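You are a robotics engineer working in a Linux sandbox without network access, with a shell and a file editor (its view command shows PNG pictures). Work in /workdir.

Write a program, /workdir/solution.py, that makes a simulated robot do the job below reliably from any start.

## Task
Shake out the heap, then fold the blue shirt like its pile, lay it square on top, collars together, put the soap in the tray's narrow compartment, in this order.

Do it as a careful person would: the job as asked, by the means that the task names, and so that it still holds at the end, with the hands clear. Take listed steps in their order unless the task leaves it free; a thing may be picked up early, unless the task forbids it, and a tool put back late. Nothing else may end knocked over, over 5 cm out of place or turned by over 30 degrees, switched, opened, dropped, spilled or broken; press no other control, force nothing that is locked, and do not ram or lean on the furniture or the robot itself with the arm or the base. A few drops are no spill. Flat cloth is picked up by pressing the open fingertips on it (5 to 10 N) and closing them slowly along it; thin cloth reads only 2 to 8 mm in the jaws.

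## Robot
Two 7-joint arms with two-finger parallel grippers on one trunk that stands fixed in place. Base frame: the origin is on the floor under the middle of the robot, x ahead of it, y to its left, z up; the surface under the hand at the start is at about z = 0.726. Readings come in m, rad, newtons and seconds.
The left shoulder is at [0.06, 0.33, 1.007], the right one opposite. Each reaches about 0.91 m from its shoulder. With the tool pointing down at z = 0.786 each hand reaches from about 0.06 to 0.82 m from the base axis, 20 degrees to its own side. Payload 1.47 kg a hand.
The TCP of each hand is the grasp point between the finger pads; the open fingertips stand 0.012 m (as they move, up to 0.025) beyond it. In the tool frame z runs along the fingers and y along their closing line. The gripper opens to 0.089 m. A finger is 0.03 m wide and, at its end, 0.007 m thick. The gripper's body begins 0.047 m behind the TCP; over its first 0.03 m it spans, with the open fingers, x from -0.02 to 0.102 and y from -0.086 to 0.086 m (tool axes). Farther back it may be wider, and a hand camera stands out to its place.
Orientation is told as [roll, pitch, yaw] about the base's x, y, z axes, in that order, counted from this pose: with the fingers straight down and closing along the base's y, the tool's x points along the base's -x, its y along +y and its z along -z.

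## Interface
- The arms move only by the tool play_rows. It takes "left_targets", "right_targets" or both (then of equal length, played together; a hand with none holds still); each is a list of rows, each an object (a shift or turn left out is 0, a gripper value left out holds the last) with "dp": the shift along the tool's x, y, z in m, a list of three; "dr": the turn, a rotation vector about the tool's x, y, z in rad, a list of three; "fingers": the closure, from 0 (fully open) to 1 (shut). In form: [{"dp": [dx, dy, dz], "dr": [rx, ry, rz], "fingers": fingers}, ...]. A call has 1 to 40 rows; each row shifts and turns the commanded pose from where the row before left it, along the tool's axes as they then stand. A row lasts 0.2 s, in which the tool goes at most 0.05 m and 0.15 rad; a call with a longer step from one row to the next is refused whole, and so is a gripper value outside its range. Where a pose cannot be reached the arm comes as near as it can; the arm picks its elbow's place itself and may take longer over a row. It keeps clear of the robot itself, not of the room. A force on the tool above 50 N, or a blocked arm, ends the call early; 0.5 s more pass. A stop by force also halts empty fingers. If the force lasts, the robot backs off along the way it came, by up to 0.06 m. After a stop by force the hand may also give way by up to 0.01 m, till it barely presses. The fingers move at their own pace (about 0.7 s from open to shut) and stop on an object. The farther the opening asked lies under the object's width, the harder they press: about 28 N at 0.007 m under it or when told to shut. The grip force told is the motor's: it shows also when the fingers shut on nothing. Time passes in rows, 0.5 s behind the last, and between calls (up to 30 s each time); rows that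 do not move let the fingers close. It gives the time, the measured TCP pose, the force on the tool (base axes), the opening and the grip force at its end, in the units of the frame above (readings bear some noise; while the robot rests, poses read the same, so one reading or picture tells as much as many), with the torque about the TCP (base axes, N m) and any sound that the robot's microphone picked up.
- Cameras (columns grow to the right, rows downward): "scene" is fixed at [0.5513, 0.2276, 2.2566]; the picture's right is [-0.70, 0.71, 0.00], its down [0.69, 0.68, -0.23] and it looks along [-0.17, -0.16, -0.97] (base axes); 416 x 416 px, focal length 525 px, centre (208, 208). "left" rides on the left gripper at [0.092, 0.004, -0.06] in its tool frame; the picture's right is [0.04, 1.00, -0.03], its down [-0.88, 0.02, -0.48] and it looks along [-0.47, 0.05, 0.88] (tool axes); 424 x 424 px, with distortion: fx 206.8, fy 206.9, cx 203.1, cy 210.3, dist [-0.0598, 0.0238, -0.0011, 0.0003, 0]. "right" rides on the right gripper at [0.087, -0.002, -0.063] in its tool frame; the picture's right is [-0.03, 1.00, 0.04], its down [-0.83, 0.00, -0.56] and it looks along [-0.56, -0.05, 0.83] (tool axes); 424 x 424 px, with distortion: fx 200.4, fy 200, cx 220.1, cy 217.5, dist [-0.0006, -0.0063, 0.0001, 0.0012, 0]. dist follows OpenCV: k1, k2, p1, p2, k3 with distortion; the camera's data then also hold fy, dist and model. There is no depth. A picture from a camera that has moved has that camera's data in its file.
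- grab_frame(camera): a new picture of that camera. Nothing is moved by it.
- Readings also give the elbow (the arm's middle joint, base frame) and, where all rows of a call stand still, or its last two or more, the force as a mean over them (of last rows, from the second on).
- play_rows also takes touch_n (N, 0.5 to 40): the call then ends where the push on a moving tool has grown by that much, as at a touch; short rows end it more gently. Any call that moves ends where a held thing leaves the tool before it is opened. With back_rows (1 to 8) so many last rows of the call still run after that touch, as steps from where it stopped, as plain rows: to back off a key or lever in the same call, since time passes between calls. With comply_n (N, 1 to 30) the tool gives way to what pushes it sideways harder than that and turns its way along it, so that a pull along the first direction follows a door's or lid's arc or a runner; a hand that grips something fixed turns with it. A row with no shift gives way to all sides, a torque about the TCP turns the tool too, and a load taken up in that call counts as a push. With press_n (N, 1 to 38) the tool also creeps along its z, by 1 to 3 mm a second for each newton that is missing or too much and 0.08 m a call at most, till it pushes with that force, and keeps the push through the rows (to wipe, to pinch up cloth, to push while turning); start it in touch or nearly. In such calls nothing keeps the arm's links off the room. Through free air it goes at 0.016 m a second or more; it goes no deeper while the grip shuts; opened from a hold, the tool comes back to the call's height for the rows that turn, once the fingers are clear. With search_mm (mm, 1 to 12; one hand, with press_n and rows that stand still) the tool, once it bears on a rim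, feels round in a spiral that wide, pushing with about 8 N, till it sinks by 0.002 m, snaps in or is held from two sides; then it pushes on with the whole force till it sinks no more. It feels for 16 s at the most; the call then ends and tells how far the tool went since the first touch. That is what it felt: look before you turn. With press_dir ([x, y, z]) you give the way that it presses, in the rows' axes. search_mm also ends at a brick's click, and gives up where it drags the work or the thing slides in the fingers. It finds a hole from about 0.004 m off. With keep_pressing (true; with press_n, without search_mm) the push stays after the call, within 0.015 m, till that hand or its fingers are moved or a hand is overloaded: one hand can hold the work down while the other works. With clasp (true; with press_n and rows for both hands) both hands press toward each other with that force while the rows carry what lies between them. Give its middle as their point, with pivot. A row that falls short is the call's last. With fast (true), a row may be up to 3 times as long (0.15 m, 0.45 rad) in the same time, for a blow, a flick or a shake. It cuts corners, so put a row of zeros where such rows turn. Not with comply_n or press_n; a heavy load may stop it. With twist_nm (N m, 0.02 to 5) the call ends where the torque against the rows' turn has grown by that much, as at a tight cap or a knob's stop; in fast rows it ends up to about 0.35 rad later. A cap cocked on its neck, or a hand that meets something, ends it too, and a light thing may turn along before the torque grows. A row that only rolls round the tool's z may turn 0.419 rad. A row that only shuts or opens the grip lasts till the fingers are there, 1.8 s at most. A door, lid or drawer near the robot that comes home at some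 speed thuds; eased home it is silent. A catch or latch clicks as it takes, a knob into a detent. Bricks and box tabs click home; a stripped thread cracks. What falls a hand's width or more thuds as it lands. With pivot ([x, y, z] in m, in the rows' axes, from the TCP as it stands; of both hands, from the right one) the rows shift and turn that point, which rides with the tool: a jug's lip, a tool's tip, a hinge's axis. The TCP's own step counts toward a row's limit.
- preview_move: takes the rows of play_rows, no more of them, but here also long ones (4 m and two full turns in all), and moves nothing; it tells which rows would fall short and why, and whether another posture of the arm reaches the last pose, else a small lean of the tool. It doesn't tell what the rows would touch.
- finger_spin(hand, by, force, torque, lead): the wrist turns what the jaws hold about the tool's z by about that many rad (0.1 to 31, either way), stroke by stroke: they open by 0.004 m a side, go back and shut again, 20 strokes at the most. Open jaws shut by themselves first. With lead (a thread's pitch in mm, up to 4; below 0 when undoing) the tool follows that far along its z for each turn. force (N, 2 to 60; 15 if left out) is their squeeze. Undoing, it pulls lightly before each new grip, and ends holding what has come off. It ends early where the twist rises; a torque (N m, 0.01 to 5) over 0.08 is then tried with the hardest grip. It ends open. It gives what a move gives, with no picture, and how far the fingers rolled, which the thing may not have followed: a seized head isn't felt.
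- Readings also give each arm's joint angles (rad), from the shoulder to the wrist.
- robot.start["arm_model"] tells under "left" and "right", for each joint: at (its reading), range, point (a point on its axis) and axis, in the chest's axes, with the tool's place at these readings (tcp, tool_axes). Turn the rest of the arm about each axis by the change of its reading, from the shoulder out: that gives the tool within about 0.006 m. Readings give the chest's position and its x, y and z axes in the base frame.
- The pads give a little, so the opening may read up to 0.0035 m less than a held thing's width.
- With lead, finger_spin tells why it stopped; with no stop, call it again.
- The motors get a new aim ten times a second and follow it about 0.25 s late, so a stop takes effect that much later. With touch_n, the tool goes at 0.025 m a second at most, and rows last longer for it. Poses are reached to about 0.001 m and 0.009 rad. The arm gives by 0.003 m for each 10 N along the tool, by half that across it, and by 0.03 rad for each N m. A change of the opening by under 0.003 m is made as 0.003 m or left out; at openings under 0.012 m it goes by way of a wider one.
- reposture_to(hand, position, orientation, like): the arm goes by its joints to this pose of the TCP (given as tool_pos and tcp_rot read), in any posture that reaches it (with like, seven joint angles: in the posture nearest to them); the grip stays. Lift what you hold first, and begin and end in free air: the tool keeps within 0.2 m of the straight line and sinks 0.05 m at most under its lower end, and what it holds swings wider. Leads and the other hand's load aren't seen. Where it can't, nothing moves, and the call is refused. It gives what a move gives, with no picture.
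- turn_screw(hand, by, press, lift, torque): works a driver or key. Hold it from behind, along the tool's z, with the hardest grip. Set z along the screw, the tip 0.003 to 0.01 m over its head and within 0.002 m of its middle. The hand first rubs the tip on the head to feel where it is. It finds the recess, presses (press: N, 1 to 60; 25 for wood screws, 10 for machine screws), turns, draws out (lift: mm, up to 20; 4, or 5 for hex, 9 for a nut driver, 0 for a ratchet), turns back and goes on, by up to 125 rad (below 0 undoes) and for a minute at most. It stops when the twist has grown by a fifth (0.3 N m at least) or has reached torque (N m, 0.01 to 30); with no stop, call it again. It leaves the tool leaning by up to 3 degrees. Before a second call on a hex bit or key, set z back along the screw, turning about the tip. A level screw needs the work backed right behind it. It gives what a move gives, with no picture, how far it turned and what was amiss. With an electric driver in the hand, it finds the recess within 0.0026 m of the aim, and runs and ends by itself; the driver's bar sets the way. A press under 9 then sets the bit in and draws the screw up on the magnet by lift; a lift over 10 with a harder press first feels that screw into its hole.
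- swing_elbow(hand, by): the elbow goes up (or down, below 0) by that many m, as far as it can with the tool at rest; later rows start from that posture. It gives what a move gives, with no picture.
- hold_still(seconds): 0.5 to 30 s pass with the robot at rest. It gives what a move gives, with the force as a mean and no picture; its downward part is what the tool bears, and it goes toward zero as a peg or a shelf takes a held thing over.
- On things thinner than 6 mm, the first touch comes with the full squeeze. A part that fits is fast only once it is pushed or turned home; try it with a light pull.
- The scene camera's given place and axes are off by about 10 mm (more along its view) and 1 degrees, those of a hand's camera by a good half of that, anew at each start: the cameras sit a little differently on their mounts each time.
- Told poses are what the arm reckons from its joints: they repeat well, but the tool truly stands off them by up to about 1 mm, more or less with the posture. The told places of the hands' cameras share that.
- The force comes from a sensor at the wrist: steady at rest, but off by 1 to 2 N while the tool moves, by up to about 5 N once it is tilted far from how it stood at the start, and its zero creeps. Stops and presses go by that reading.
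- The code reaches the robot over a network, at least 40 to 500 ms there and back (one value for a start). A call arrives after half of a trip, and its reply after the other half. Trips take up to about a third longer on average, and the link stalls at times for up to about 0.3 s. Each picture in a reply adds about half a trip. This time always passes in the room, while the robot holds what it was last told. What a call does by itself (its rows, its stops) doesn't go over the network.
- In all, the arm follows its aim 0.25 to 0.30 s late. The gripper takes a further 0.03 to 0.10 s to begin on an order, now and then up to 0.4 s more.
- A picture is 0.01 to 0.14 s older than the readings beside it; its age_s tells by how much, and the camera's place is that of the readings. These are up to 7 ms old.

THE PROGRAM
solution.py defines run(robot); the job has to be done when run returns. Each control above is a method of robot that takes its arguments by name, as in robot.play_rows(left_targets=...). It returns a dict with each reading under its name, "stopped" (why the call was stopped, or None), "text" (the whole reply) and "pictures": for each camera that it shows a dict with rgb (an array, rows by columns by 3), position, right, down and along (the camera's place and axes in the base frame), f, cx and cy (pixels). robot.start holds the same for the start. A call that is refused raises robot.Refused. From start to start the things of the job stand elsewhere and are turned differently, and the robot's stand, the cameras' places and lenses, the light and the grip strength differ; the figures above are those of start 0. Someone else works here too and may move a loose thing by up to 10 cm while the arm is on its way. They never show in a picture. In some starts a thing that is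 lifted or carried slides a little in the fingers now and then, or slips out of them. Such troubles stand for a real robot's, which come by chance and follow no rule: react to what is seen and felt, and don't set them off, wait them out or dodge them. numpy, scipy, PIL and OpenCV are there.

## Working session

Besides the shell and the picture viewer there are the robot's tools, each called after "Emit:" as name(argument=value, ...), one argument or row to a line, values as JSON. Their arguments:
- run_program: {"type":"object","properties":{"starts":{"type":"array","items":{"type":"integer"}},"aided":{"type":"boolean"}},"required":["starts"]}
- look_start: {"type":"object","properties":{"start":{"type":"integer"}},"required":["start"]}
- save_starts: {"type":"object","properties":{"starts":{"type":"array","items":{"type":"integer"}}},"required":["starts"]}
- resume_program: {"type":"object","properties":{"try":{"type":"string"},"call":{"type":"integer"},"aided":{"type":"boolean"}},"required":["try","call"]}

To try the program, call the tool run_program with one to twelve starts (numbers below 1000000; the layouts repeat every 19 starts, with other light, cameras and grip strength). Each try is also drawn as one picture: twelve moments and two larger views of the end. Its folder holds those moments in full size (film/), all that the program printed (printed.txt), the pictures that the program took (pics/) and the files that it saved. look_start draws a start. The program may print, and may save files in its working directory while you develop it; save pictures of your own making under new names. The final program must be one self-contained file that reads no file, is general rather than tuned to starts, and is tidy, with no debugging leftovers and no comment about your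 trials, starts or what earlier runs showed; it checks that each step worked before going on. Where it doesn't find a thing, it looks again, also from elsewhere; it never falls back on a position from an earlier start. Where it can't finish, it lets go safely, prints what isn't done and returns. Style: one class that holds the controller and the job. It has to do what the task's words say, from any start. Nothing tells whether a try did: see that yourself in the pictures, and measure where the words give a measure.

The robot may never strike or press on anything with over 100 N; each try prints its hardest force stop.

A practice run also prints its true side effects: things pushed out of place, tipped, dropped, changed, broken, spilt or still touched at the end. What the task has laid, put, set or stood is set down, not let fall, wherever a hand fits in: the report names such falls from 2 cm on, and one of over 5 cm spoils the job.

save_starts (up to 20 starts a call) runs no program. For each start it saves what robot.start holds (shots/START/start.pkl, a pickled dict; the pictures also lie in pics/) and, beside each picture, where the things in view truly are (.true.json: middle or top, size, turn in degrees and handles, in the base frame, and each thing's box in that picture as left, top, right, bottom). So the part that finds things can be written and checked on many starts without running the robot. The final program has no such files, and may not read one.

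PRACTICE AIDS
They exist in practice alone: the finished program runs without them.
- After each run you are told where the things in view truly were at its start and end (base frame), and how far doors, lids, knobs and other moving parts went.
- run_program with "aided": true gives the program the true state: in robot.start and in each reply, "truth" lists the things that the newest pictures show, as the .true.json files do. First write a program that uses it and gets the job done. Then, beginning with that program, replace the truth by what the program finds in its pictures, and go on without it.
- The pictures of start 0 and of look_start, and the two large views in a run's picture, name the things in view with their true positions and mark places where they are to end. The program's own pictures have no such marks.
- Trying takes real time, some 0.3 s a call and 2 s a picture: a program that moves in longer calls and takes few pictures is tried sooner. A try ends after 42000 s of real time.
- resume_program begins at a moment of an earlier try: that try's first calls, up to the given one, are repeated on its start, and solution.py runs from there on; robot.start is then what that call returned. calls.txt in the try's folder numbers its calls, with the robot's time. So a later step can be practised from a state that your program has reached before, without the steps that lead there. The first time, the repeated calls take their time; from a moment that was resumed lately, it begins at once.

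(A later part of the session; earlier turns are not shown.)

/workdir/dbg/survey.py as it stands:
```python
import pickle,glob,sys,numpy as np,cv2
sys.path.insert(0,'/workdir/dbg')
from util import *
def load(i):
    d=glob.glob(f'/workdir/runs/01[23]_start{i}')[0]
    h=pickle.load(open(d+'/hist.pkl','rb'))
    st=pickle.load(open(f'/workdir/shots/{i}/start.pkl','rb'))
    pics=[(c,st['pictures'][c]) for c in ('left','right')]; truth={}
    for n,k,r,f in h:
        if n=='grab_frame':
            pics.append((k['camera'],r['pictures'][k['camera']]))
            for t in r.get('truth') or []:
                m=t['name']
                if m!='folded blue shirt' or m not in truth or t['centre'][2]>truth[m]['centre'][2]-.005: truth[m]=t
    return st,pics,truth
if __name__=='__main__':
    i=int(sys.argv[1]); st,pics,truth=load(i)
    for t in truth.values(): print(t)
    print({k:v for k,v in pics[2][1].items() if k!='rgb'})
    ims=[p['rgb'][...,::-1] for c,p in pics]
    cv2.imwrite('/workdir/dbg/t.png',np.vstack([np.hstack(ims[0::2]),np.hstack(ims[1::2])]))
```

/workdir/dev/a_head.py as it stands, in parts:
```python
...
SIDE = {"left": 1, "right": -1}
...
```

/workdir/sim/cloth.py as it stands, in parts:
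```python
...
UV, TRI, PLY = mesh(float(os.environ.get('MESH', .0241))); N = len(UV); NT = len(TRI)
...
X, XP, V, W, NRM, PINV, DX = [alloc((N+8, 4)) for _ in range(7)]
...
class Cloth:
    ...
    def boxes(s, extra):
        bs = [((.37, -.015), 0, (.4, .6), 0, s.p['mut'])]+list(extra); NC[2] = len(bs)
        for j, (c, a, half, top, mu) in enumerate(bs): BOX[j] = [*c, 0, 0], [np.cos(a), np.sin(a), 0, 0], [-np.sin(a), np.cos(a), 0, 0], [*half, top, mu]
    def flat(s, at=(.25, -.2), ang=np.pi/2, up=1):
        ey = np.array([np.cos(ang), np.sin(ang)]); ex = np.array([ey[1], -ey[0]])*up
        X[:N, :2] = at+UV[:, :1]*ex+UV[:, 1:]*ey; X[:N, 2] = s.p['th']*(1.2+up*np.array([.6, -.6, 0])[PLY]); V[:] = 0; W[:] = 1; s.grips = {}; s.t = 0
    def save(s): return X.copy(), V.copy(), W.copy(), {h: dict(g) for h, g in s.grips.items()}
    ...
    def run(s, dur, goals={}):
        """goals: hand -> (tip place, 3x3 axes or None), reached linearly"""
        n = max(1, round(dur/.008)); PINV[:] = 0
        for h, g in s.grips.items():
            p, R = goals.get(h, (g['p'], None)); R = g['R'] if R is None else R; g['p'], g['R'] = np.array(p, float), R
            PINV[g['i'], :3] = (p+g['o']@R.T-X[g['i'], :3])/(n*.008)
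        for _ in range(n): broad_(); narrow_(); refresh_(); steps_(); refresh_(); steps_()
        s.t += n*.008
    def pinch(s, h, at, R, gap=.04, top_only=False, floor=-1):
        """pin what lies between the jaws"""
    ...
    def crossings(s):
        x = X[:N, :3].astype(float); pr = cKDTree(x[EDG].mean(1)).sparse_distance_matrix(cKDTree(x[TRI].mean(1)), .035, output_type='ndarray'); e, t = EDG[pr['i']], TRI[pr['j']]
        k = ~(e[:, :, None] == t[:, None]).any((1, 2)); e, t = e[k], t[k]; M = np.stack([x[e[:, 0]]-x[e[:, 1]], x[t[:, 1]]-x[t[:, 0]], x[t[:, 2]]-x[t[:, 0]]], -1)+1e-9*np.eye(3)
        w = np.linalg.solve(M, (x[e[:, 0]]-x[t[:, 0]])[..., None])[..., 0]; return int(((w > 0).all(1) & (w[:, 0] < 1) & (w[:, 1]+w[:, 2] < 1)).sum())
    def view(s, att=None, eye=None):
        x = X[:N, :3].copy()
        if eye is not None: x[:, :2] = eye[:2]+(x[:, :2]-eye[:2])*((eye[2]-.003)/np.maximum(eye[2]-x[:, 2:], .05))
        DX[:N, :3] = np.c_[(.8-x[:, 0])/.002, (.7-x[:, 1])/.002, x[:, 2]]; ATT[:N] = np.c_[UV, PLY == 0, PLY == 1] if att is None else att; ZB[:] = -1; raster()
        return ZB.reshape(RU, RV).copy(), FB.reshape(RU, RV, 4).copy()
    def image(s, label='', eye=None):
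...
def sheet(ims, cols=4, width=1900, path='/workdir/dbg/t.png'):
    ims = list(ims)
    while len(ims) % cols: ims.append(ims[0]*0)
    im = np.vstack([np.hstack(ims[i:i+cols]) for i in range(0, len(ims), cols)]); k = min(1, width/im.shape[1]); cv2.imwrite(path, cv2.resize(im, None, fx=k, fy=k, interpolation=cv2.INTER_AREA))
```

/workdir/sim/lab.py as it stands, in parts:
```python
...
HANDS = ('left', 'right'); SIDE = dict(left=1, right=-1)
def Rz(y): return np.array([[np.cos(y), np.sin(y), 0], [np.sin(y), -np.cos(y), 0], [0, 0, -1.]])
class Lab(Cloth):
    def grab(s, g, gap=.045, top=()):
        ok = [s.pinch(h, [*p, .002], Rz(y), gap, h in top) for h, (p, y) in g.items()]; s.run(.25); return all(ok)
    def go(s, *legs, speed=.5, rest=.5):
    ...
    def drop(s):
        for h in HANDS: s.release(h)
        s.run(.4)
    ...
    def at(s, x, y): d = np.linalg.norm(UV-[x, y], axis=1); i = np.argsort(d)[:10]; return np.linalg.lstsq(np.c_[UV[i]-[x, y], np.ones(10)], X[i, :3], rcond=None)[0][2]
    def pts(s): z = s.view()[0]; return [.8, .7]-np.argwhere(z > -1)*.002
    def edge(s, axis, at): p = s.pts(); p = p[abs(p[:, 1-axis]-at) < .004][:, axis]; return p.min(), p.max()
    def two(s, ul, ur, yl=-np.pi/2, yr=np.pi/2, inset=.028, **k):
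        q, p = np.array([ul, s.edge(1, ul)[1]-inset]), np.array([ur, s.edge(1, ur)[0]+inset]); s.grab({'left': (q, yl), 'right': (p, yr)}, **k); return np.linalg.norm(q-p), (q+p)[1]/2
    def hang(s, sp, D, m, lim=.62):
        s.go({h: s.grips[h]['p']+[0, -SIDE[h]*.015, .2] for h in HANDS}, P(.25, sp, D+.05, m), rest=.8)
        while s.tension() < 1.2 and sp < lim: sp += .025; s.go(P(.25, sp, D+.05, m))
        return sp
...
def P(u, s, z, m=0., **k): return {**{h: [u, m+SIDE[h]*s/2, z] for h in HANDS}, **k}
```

View /workdir/dbg/t.png

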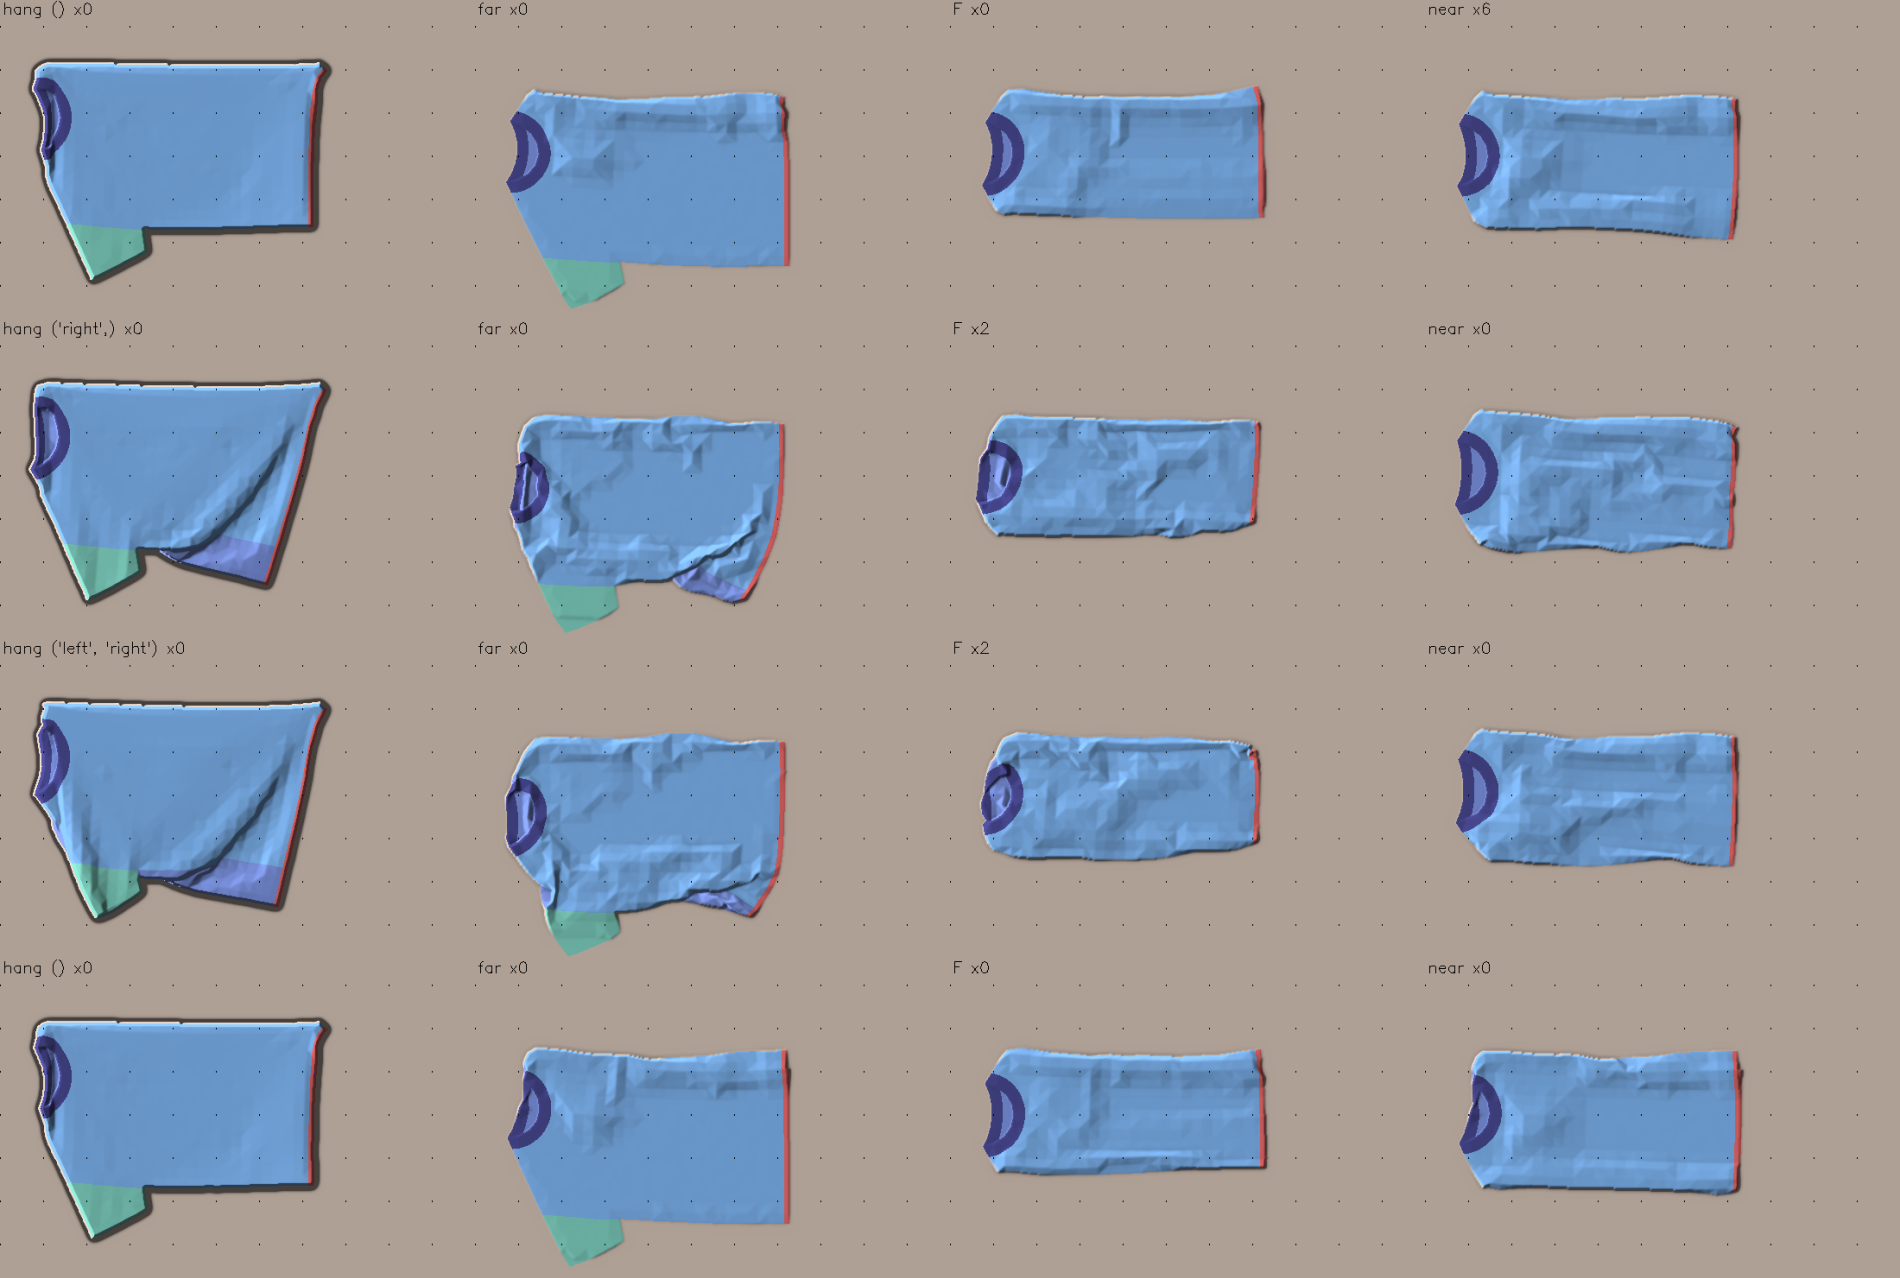

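```bash
cd /workdir/sim && cat >> lab.py <<'EOF'
from multiprocessing import Pool
def under(c, label=''):
    k = X.copy(); X[:, 2] = .09-X[:, 2]; n = NC[2]; NC[2] = 1; im = c.image(label); X[:] = k; NC[2] = n; return im
def section(c, im, xs=(0,), k=1):
    for x, col in zip(xs, [(0, 0, 0), (0, 0, 255)]):
        i = np.nonzero((abs(UV[:, 0]-x) < .012) & (PLY == 1))[0]; i = i[np.argsort(UV[i, 1])]
        cv2.polylines(im, [np.int32(np.c_[(.6-X[i, 1])/.002, 100-k*X[i, 2]/.002])], False, col, 1, cv2.LINE_AA)
    return im
def pile(c, u, vf, mu=.6):
    """tray turned, its left rim at vf"""
    c.boxes([((u, vf-.26), 0, (.155, .25), .016, .4), ((u, vf-.035-.2), 0, (.14, .17), .043, mu)]); return vf-.035-.372
EOF
cat > t3.py <<'EOF'
from lab import *
def job(par):
    c = Lab(**par); c.flat((.2, -.2)); c.run(.2); ims = []
    s, _ = c.two(.333, .32); m = .2; s = c.hang(s+.02, .5, m)
    T = lambda u, z, d=0, **k: {'left': [u, m+s/2, z], 'right': [u+d, m-s/2, z], **k}
    c.go(T(.40, .53), T(.40, .47, speed=.15), T(.06, .22, .04), T(.2, .22, .02), T(.32, .12), T(.42, .02, speed=.15), speed=.3); c.drop(); ims += [c.image('F'), under(c)]
    vc = c.pts()[:, 1].max()-.355; a, b = c.edge(0, vc); s = b-a-.05; u = (a+b)/2; c.grab({'left': ([a+.026, vc], 0), 'right': ([b-.026, vc], 0)}, .04); print(b-a)
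    Q = lambda v, z: {h: [u-SIDE[h]*s/2, v, z] for h in HANDS}
    c.go(Q(vc+.03, .09), Q(vc+.19, .21), Q(vc+.19, .18), Q(vc, .05), Q(vc-.03, .025), speed=.2); c.drop(); ims += [section(c, c.image('tuck'))]
    vf = c.pts()[:, 1].min(); e = pile(c, u, vf-.015); v = vf+.025; a, b = c.edge(0, v); s = b-a-.05
    c.grab({'left': ([a+.026, v], 0), 'right': ([b-.026, v], 0)}, .04, top=())
    c.go(Q(v, .08), Q(e+.02, .08), Q(e+.02, .06), speed=.15); c.drop(); ims += [section(c, c.image('drag')), under(c)]
    return ims
sheet(sum(Pool(2).map(job, [{}, dict(muc=.8, mut=.4), dict(muc=.3, mut=.7), dict(bend=8e-7, air=4)]), []), 5)
EOF
time python3 t3.py
```

```text
0.268
0.276
0.28
0.26
real	0m18.530s
user	0m35.548s
sys	0m0.419s
```

View /workdir/dbg/t.png

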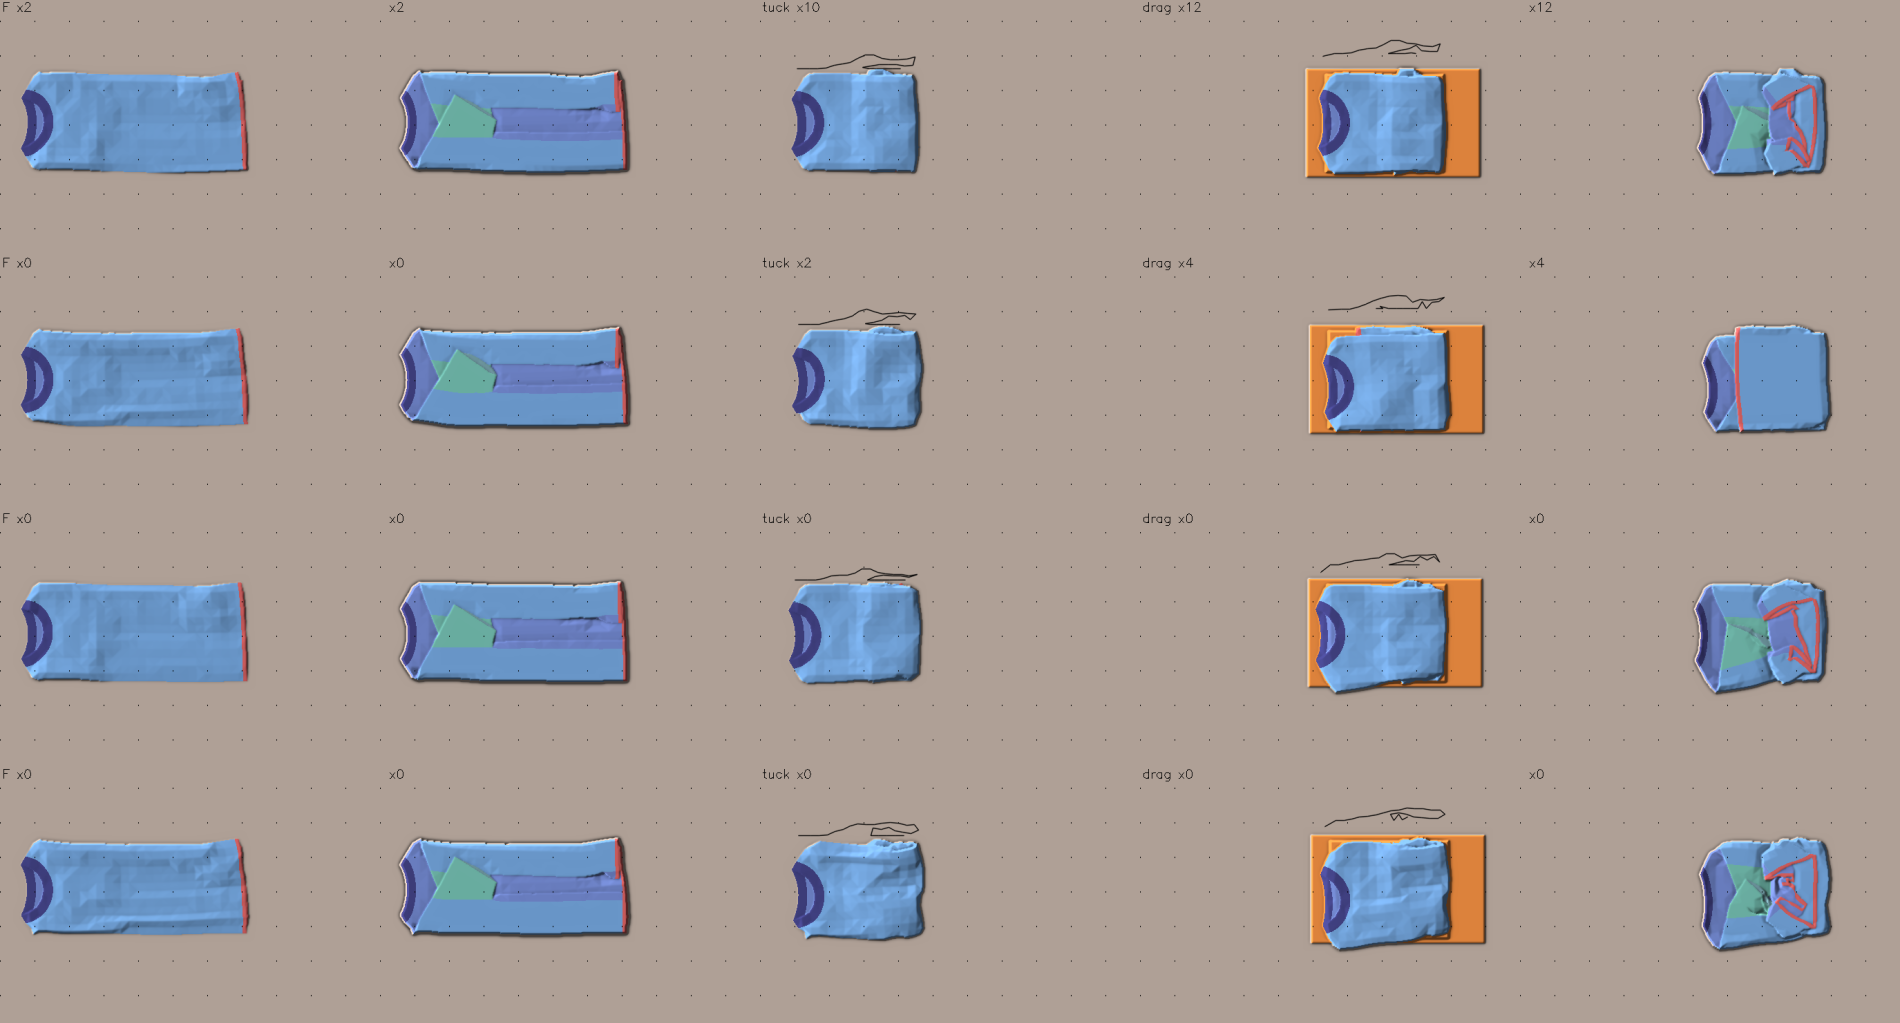

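```bash
cd /workdir/sim && cat > t4.py <<'EOF'
from lab import *
def job(par):
    c = Lab(**par); c.flat((.2, -.2)); c.run(.2); ims = []
    s, _ = c.two(.333, .315); m = .2; s = c.hang(s+.02, .5, m)
    T = lambda u, z, d=0, **k: {'left': [u, m+s/2, z], 'right': [u+d, m-s/2, z], **k}
    c.go(T(.40, .53), T(.40, .47, speed=.15), T(.06, .22, .06), T(.2, .22, .02), T(.32, .12), T(.425, .02, -.015, speed=.15), speed=.3); c.drop(); st = c.save()
    for name, path, top in [('long', [(.03, .09), (.24, .22), (.24, .17), (0, .05), (-.06, .025)], 0), ('high', [(.03, .09), (.2, .27), (.22, .24), (0, .05), (-.03, .025)], 0),
                            ('low', [(.03, .08), (.2, .14), (.2, .12), (0, .06), (-.08, .025)], 0), ('long top', [(.03, .09), (.24, .22), (.24, .17), (0, .05), (-.06, .025)], 1), ('long top2', [(.03, .09), (.24, .22), (.24, .17), (0, .05), (-.06, .025)], 2)]:
        c.load(st); c.boxes([])
        def grab(v):
            a, b = c.edge(0, v); c.pinch('left', [a+.022, v, .002], Rz(0), .04, top); c.pinch('right', [b-.022, v, .002], Rz(0), .04, top); c.run(.2); return b-a-.044, (a+b)/2
        vc = c.pts()[:, 1].max()-.355; s, u = grab(vc)
        Q = lambda v, z: {h: [u-SIDE[h]*s/2, v, z] for h in HANDS}
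        c.go(*[Q(vc+v, z) for v, z in path], speed=.2); c.drop(); i0 = section(c, c.image(name))[:290, :270]
        vf = c.pts()[:, 1].min(); e = pile(c, u, vf-.015); v = vf+.025; s, _ = grab(v)
        c.go(Q(v, .06), Q(e+.02, .07), Q(e+.02, .05), speed=.15); c.drop(); ims += [np.vstack([i0, section(c, c.image('drag'))[60:290, 220:490]])]
    return ims
r = Pool(2).map(job, [dict(muc=.8, mut=.4), dict(muc=.6, mut=.5, bend=1e-6)]); sheet(sum(r, []), 5)
EOF
time python3 t4.py; cd ..; python3 - <<'EOF'
import sys; sys.path.insert(0,'dbg')
from survey import *
ims=[]
for i in range(0,19):
    st,pics,truth=load(i); t=truth['blue shirt']; print(i,t['lies_open'],round(t['top_z']-truth['soap']['foot_top_z'][0],3),end='; ')
EOF
```

```text
0 0.12 0.144; 1 0.12 0.145; 2 0.12 0.145; 3 0.12 0.183; 4 0.13 0.122; 5 0.12 0.144; 6 0.12 0.144; 7 0.12 0.145; 8 0.12 0.145; 9 0.12 0.144; 10 0.12 0.167; 11 0.12 0.145; 12 0.15 0.111; 13 0.12 0.144; 14 0.12 0.145; 15 0.13 0.135; 16 0.12 0.145; 17 0.12 0.144; 18 0.12 0.144; 
real	0m31.446s
user	1m0.672s
sys	0m0.649s
```

View /workdir/dbg/t.png

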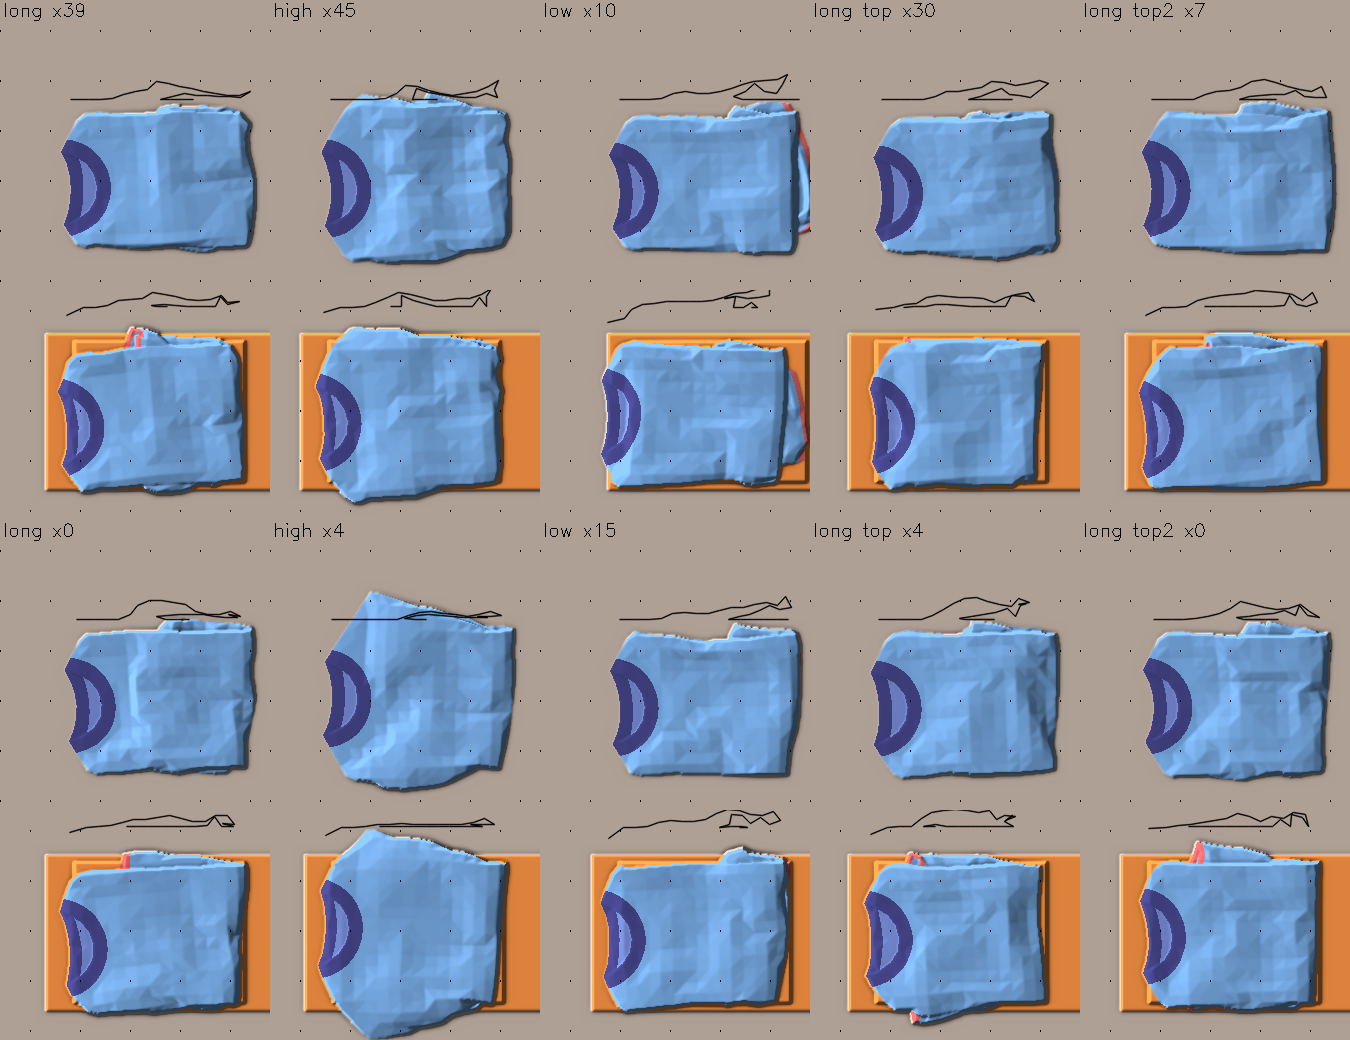

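```bash
cd /workdir/sim && cat >> lab.py <<'EOF'
def score(c):
    z = c.view()[0]; m = z > -1; p = c.pts(); lo, hi = p[:, 1].min(), p[:, 1].max(); sides = np.array([c.edge(0, v) for v in np.linspace(lo+.03, hi-.06, 12)])
    a, b = np.median(sides, 0); inner = cv2.erode(m.astype(np.uint8), np.ones((25, 25))) > 0
    return f'{(b-a)*100:.0f}/{np.ptp(p[:,0])*100:.0f}x{(hi-lo)*100:.0f} r{z[inner].std()*1000:.0f}'
def crop(c, im):
    j = int((.6-c.pts()[:, 1].mean())/.002); j = min(max(j, 135), 415); return im[:290, j-135:j+135].copy()
def shot(c, label, below=False):
    im = crop(c, under(c) if below else section(c, c.image())); im[:20] = 200; cv2.putText(im, f'{label} {score(c)} x{c.crossings()}', (3, 15), 0, .5, (0, 0, 0), 1); return im
def strip(c, m=.2, taper=.02):
    c.boxes([]); c.flat((.2, -.2)); c.run(.2); s, _ = c.two(.335, .335-taper); s = c.hang(s+.02, .5, m)
    T = lambda u, z, d=0, **k: {'left': [u, m+s/2, z], 'right': [u+d, m-s/2, z], **k}
    c.go(T(.40, .53, 2.5*taper), T(.40, .47, 2.5*taper, speed=.15), T(.06, .23, 2.5*taper), T(.2, .22, taper), T(.32, .12), T(.425, .02, -taper, speed=.15), speed=.3); c.drop()
def across(c, v, top=0, inset=.022):
    a, b = c.edge(0, v); c.pinch('left', [a+inset, v, .002], Rz(0), .04, top); c.pinch('right', [b-inset, v, .002], Rz(0), .04, top); c.run(.2)
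    return lambda v, z, w=0: {'left': [a+inset-w, v, z], 'right': [b-inset+w, v, z]}
def drag(c, top=0):
    p = c.pts(); vf = p[:, 1].min(); e = pile(c, np.mean(c.edge(0, vf+.03)), vf-.015); Q = across(c, vf+.025, top)
    c.go(Q(vf+.025, .06), Q(e+.02, .07), Q(e+.02, .05), speed=.15); c.drop()
EOF
cat > t5.py <<'EOF'
from lab import *
def job(par):
    c = Lab(**par); strip(c); st = c.save(); p = c.pts(); vc = p[:, 1].max()-.355; ims = []; print([np.round(c.edge(0, v), 3) for v in (vc+.28, vc, vc-.27)])
    for name, path in [('roll', [(0, .09)]), ('roll2', [(.03, .16), (-.35, .16)])]:
        c.load(st); e = pile(c, np.mean(c.edge(0, vc)), p[:, 1].min()-.015); Q = across(c, vc)
        c.go(*[Q(vc+v, z) for v, z in path], Q(e+.01, .09), Q(e+.01, .06), speed=.2); c.drop(); ims += [shot(c, name)]
    c.load(st); c.boxes([]); Q = across(c, vc); c.go(*[Q(vc+v, z) for v, z in [(.03, .09), (.22, .21), (.22, .17), (0, .1), (-.08, .025)]], speed=.2); c.drop(); drag(c, 2); ims += [shot(c, 'D1')]
    c.boxes([]); c.flat((.25, -.12)); c.run(.2); Q = across(c, .195); c.go(Q(.2, .4), Q(.3, .4), Q(.3, .34), Q(-.05, .02), speed=.3); c.drop(); ims += [shot(c, 'H0')]
    a, b = c.edge(1, .385); c.grab({'left': ([.385, b-.035], 0), 'right': ([.385, a+.02], 0)}); s = b-a-.05; m = .2
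    c.go(P(.38, s, .2, .1), P(.40, s, .56, m), rest=1); c.go(P(.40, s, .47, m, speed=.15), P(.06, s, .23, m), P(.2, s, .22, m), P(.32, s, .12, m), P(.42, s, .03, m, speed=.15), speed=.3); c.drop(); ims += [shot(c, 'H1')]
    drag(c, 2); ims += [shot(c, 'H2'), shot(c, 'H2', 1)]
    return ims
r = Pool(2).map(job, [dict(muc=.8, mut=.4), dict(muc=.6, mut=.5, bend=1e-6), dict(muc=.5, mut=.5, th=.0022, bend=3e-6), dict(muc=.4, mut=.6)]); sheet(sum(r, []), 7)
EOF
time python3 t5.py
```

```text
[array([0.172, 0.454]), array([0.154, 0.438]), array([0.162, 0.424])]
[array([0.172, 0.46 ]), array([0.156, 0.44 ]), array([0.152, 0.45 ])]
[array([0.172, 0.46 ]), array([0.156, 0.438]), array([0.172, 0.448])]
[array([0.17 , 0.458]), array([0.156, 0.442]), array([0.166, 0.448])]
real	0m51.708s
user	1m40.273s
sys	0m1.014s
```

View /workdir/dbg/t.png

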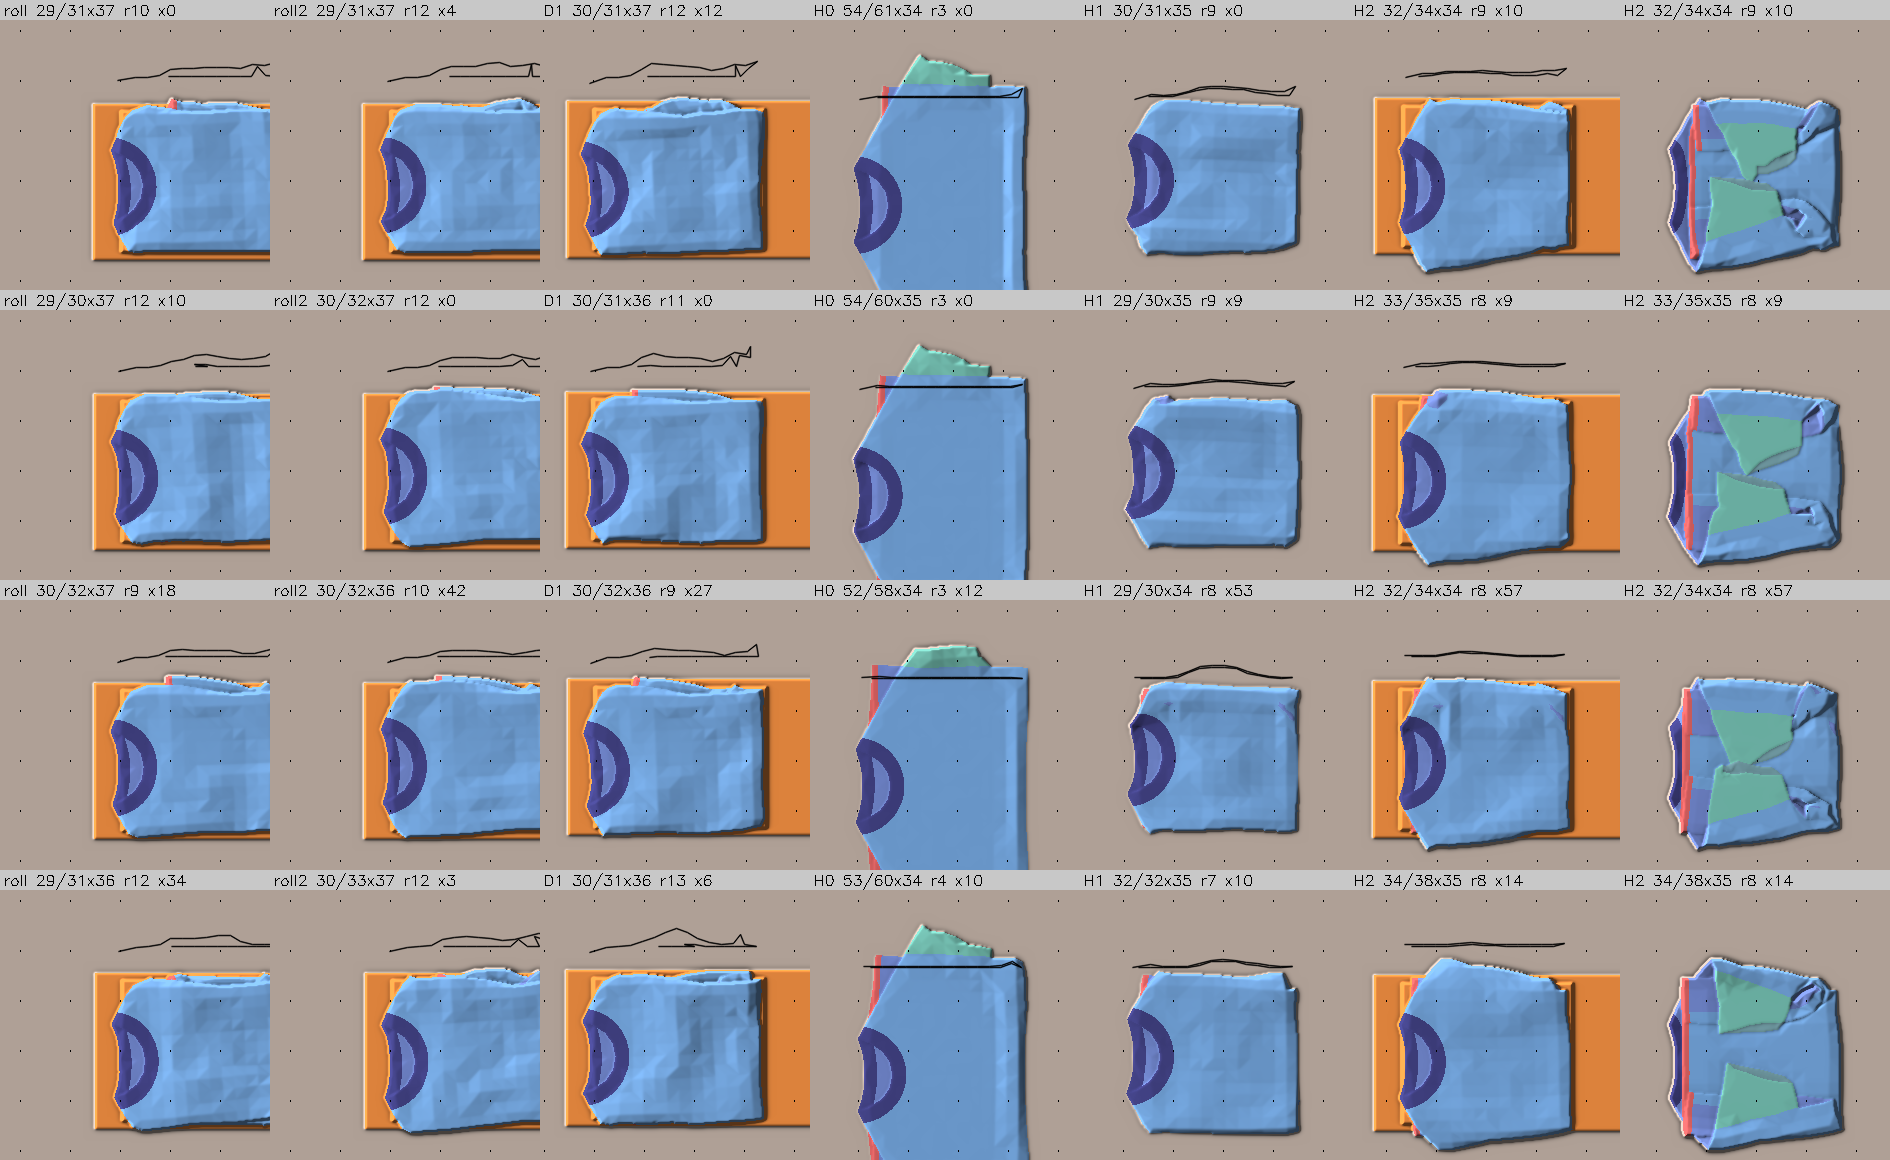

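```bash
cd /workdir/sim && cat > t6.py <<'EOF'
from lab import *
def job(a):
    par, seed = a; r = np.random.RandomState(seed); c = Lab(**par); ims = []
    for k in range(3):
        c.boxes([]); c.flat((.28, -.1)); c.run(.2); e = r.randn(4)*.008*(k > 0)
        c.grab({'left': ([.28+.215, .205+e[0]], 0), 'right': ([.28-.215, .205+e[1]], 0)}); Q = lambda v, z: {'left': [.5, v, z], 'right': [.06, v, z]}
        c.go(Q(.3, .4), Q(.55, .4), Q(.55, .34), Q(.2, .02), speed=.3); c.drop()
        u = c.at(0, .64)[0]-.13; a, b = c.edge(1, u); c.grab({'left': ([u+e[2], b-.04], np.pi/2), 'right': ([u+e[3], a+.02], np.pi/2)}); s = b-a-.05
        E = pile(c, .25, .1); m = E+.02+s/2; f = .043
        c.go(P(.2, s, .25, .33), P(.2, s, .6, .25), P(.13, s, .58, m), rest=1); c.go(P(.13, s, .47+f, m, speed=.15), P(.47, s, .225+f, m), P(.33, s, .22+f, m), P(.21, s, .12+f, m), P(.115, s, .03+f, m, speed=.15), speed=.3); c.drop(); ims += [shot(c, 'H'), shot(c, '', 1)]
    return ims
r = Pool(2).map(job, list(zip([dict(muc=.8, mut=.4), dict(muc=.6, mut=.5, bend=1e-6), dict(muc=.5, mut=.5, th=.0025, bend=4e-6), dict(muc=.35, mut=.6)], range(4)))); sheet(sum(r, []), 6)
EOF
time python3 t6.py; cd ..; python3 - <<'EOF'
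import sys; sys.path.insert(0,'dbg')
from survey import *
np.set_printoptions(precision=2,suppress=True)
for i in range(0,19):
    st,pics,truth=load(i); t=truth['orange van tray']; a=np.radians(t['yaw']+90); R=np.array([[np.cos(a),-np.sin(a)],[np.sin(a),np.cos(a)]])
    o=np.array(t['centre'][:2])+R@[-.29,t['size'][0]/2+.26]; B=lambda p:(np.array(p[:2])-o)@R
    print(i,'yaw',t['yaw']+90,'L',B([.06,.33]),'R',B([.06,-.33]),'heap',B(truth['blue shirt']['centre']),'soap',B(truth['soap']['centre']),t['size'][:2],truth['folded blue shirt']['size'],B(truth['folded blue shirt']['centre']))
EOF
```

```text
0 yaw 2.0 L [-0.23  0.38] R [-0.25 -0.28] heap [0.28 0.03] soap [0.18 0.48] [0.317, 0.485] [0.286, 0.372, 0.02] [ 0.33 -0.42]
1 yaw 2.0 L [-0.21  0.5 ] R [-0.23 -0.16] heap [0.24 0.03] soap [0.14 0.42] [0.308, 0.472] [0.286, 0.372, 0.02] [ 0.33 -0.42]
2 yaw 2.0 L [-0.23  0.42] R [-0.25 -0.24] heap [0.24 0.04] soap [0.07 0.41] [0.335, 0.513] [0.286, 0.372, 0.02] [ 0.33 -0.43]
3 yaw -4.0 L [-0.29  0.36] R [-0.24 -0.3 ] heap [0.19 0.06] soap [0.05 0.34] [0.298, 0.457] [0.286, 0.372, 0.02] [ 0.32 -0.41]
real	0m38.759s
user	1m14.737s
sys	0m0.665s
Traceback (most recent call last):
  File "<stdin>", line 5, in <module>
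KeyError: 'orange van tray'
```

View /workdir/dbg/t.png

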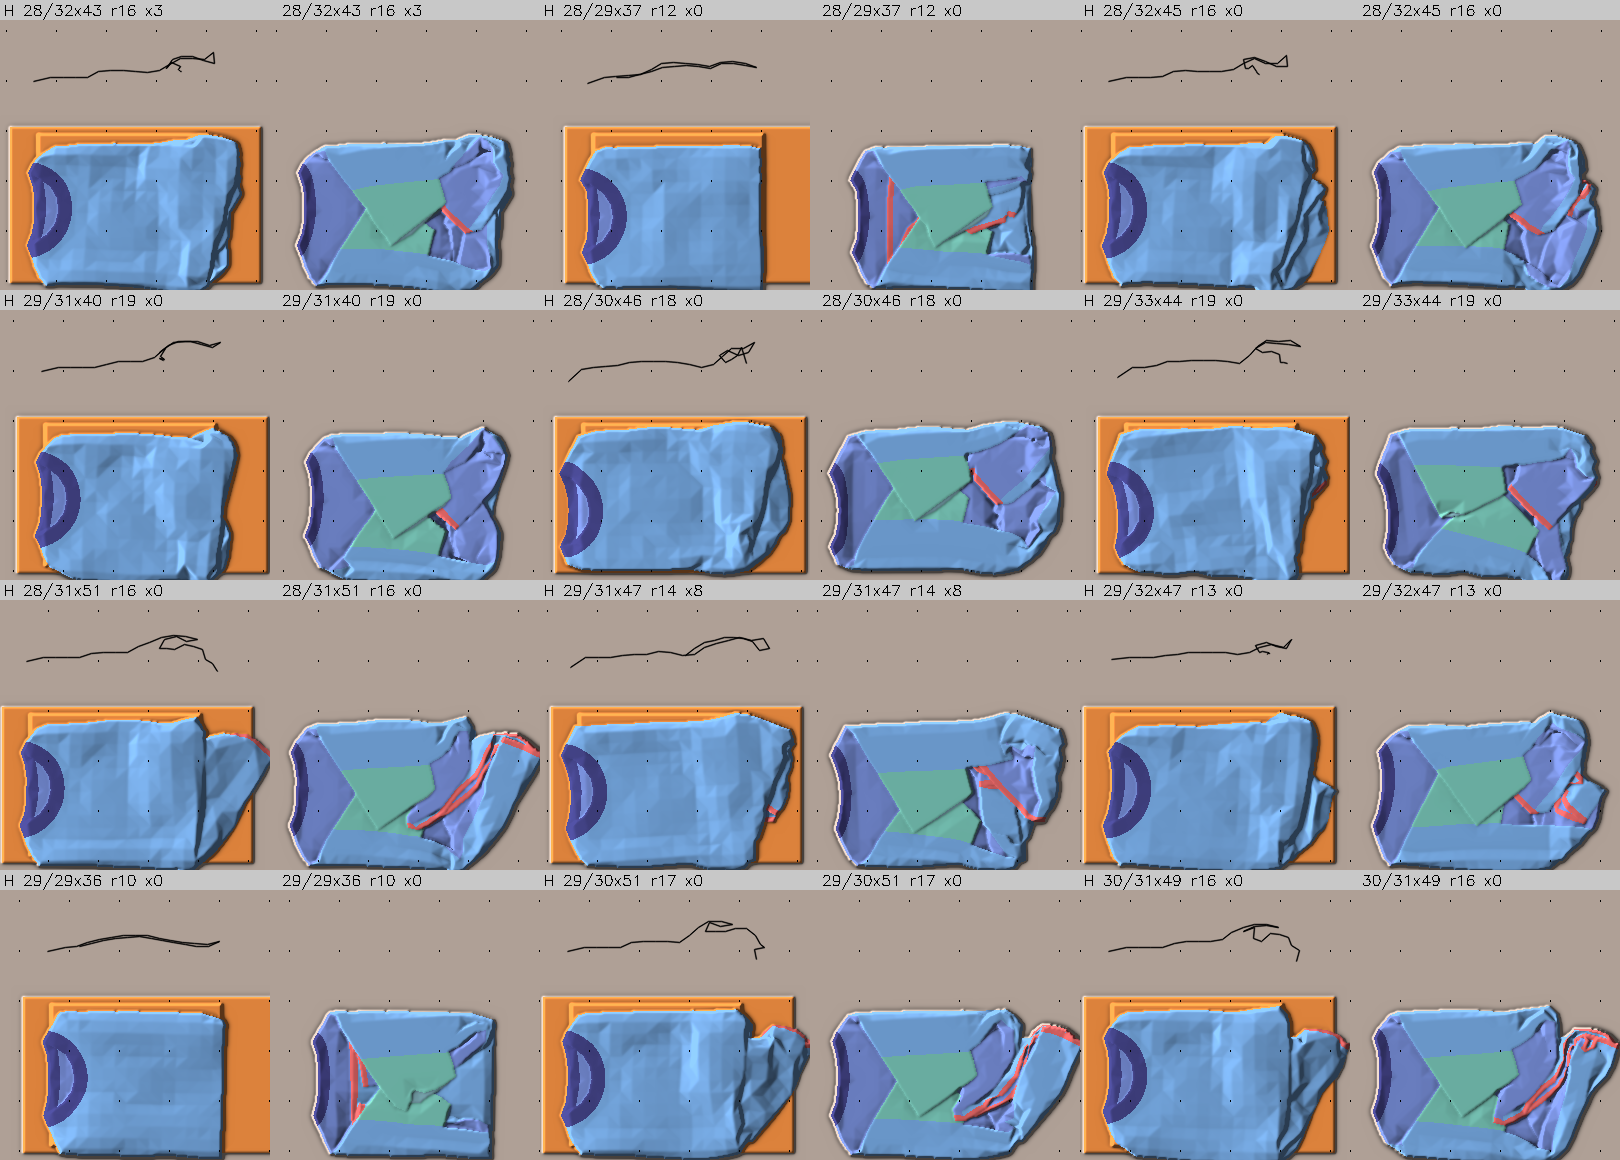

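```bash
cd /workdir/sim && cat > t6.py <<'EOF'
from lab import *
def job(a):
    par, seed = a; r = np.random.RandomState(seed); c = Lab(**par); ims = []
    for k in range(3):
        c.boxes([]); c.flat((.28, -.1)); c.run(.2); e = r.randn(4)*.008*(k > 0)
        c.grab({'left': ([.28+.215, .215+e[0]], np.pi/2), 'right': ([.28-.215, .215+e[1]], np.pi/2)}); Q = lambda v, z: {'left': [.5, v, z], 'right': [.06, v, z]}
        c.go(Q(.3, .4), Q(.55, .4), Q(.55, .34), Q(.2, .02), speed=.3); c.drop()
        u = c.at(0, .64)[0]-.13; a, b = c.edge(1, u); b = min(b, c.at(-.13, 0)[1]); c.grab({'left': ([u+e[2], b-.025], np.pi/2), 'right': ([u+e[3], a+.02], np.pi/2)}); s = b-a-.04
        E = pile(c, .25, .1); m = E+.03+s/2; f = .043
        c.go(P(.2, s, .25, .33), P(.2, s, .6, .25), P(.13, s, .58, m), rest=1); c.go(P(.13, s, .47+f, m, speed=.15), P(.48, s, .225+f, m), P(.33, s, .22+f, m), P(.21, s, .12+f, m), P(.135, s, .03+f, m, speed=.15), speed=.3); c.drop(); ims += [shot(c, 'H'), shot(c, '', 1)]
    return ims
r = Pool(2).map(job, list(zip([dict(muc=.8, mut=.4), dict(muc=.6, mut=.5, bend=1e-6), dict(muc=.5, mut=.5, th=.0025, bend=4e-6), dict(muc=.35, mut=.6)], range(4)))); sheet(sum(r, []), 6)
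EOF
time python3 t6.py; cd ..; cat >> dbg/survey.py <<'EOF'
def frame(truth):
    n=truth["tray's narrow compartment"]; a=np.radians(n['yaw']+90); R=np.array([[np.cos(a),-np.sin(a)],[np.sin(a),np.cos(a)]])
    t=truth.get('orange van tray') or dict(centre=np.array(n['top'][:2])+.65*n['size'][0]*R[:,0],size=[n['size'][0]*1.032,n['size'][0]*1.58])
    o=np.array(t['centre'][:2])+R@[-.29,t['size'][0]/2+.26]
    return np.r_[o,n['top'][2]-.004],a,(lambda p:(np.array(p[:2])-o)@R),t
EOF
python3 - <<'EOF'
import sys; sys.path.insert(0,'dbg')
from survey import *
np.set_printoptions(precision=2,suppress=True)
for i in range(0,19):
    st,pics,truth=load(i)
    try: o,a,B,t=frame(truth)
    except KeyError: print(i,list(truth)); continue
    print(i,'yaw %.0f'%np.degrees(a),'L',B([.06,.33]),'R',B([.06,-.33]),'heap',B(truth['blue shirt']['centre']),'soap',B(truth['soap']['centre']),np.array(t['size'][:2]),truth['folded blue shirt']['size'],B(truth['folded blue shirt']['centre']))
EOF
```

```text
0 yaw 2 L [-0.23  0.38] R [-0.25 -0.28] heap [0.28 0.03] soap [0.18 0.48] [0.32 0.48] [0.286, 0.372, 0.02] [ 0.33 -0.42]
1 yaw 2 L [-0.21  0.5 ] R [-0.23 -0.16] heap [0.24 0.03] soap [0.14 0.42] [0.31 0.47] [0.286, 0.372, 0.02] [ 0.33 -0.42]
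2 yaw 2 L [-0.23  0.42] R [-0.25 -0.24] heap [0.24 0.04] soap [0.07 0.41] [0.34 0.51] [0.286, 0.372, 0.02] [ 0.33 -0.43]
3 yaw -4 L [-0.29  0.36] R [-0.24 -0.3 ] heap [0.19 0.06] soap [0.05 0.34] [0.3  0.46] [0.286, 0.372, 0.02] [ 0.32 -0.41]
real	0m42.411s
user	1m22.646s
sys	0m0.778s
Traceback (most recent call last):
  File "<stdin>", line 8, in <module>
KeyError: 'folded blue shirt'
```

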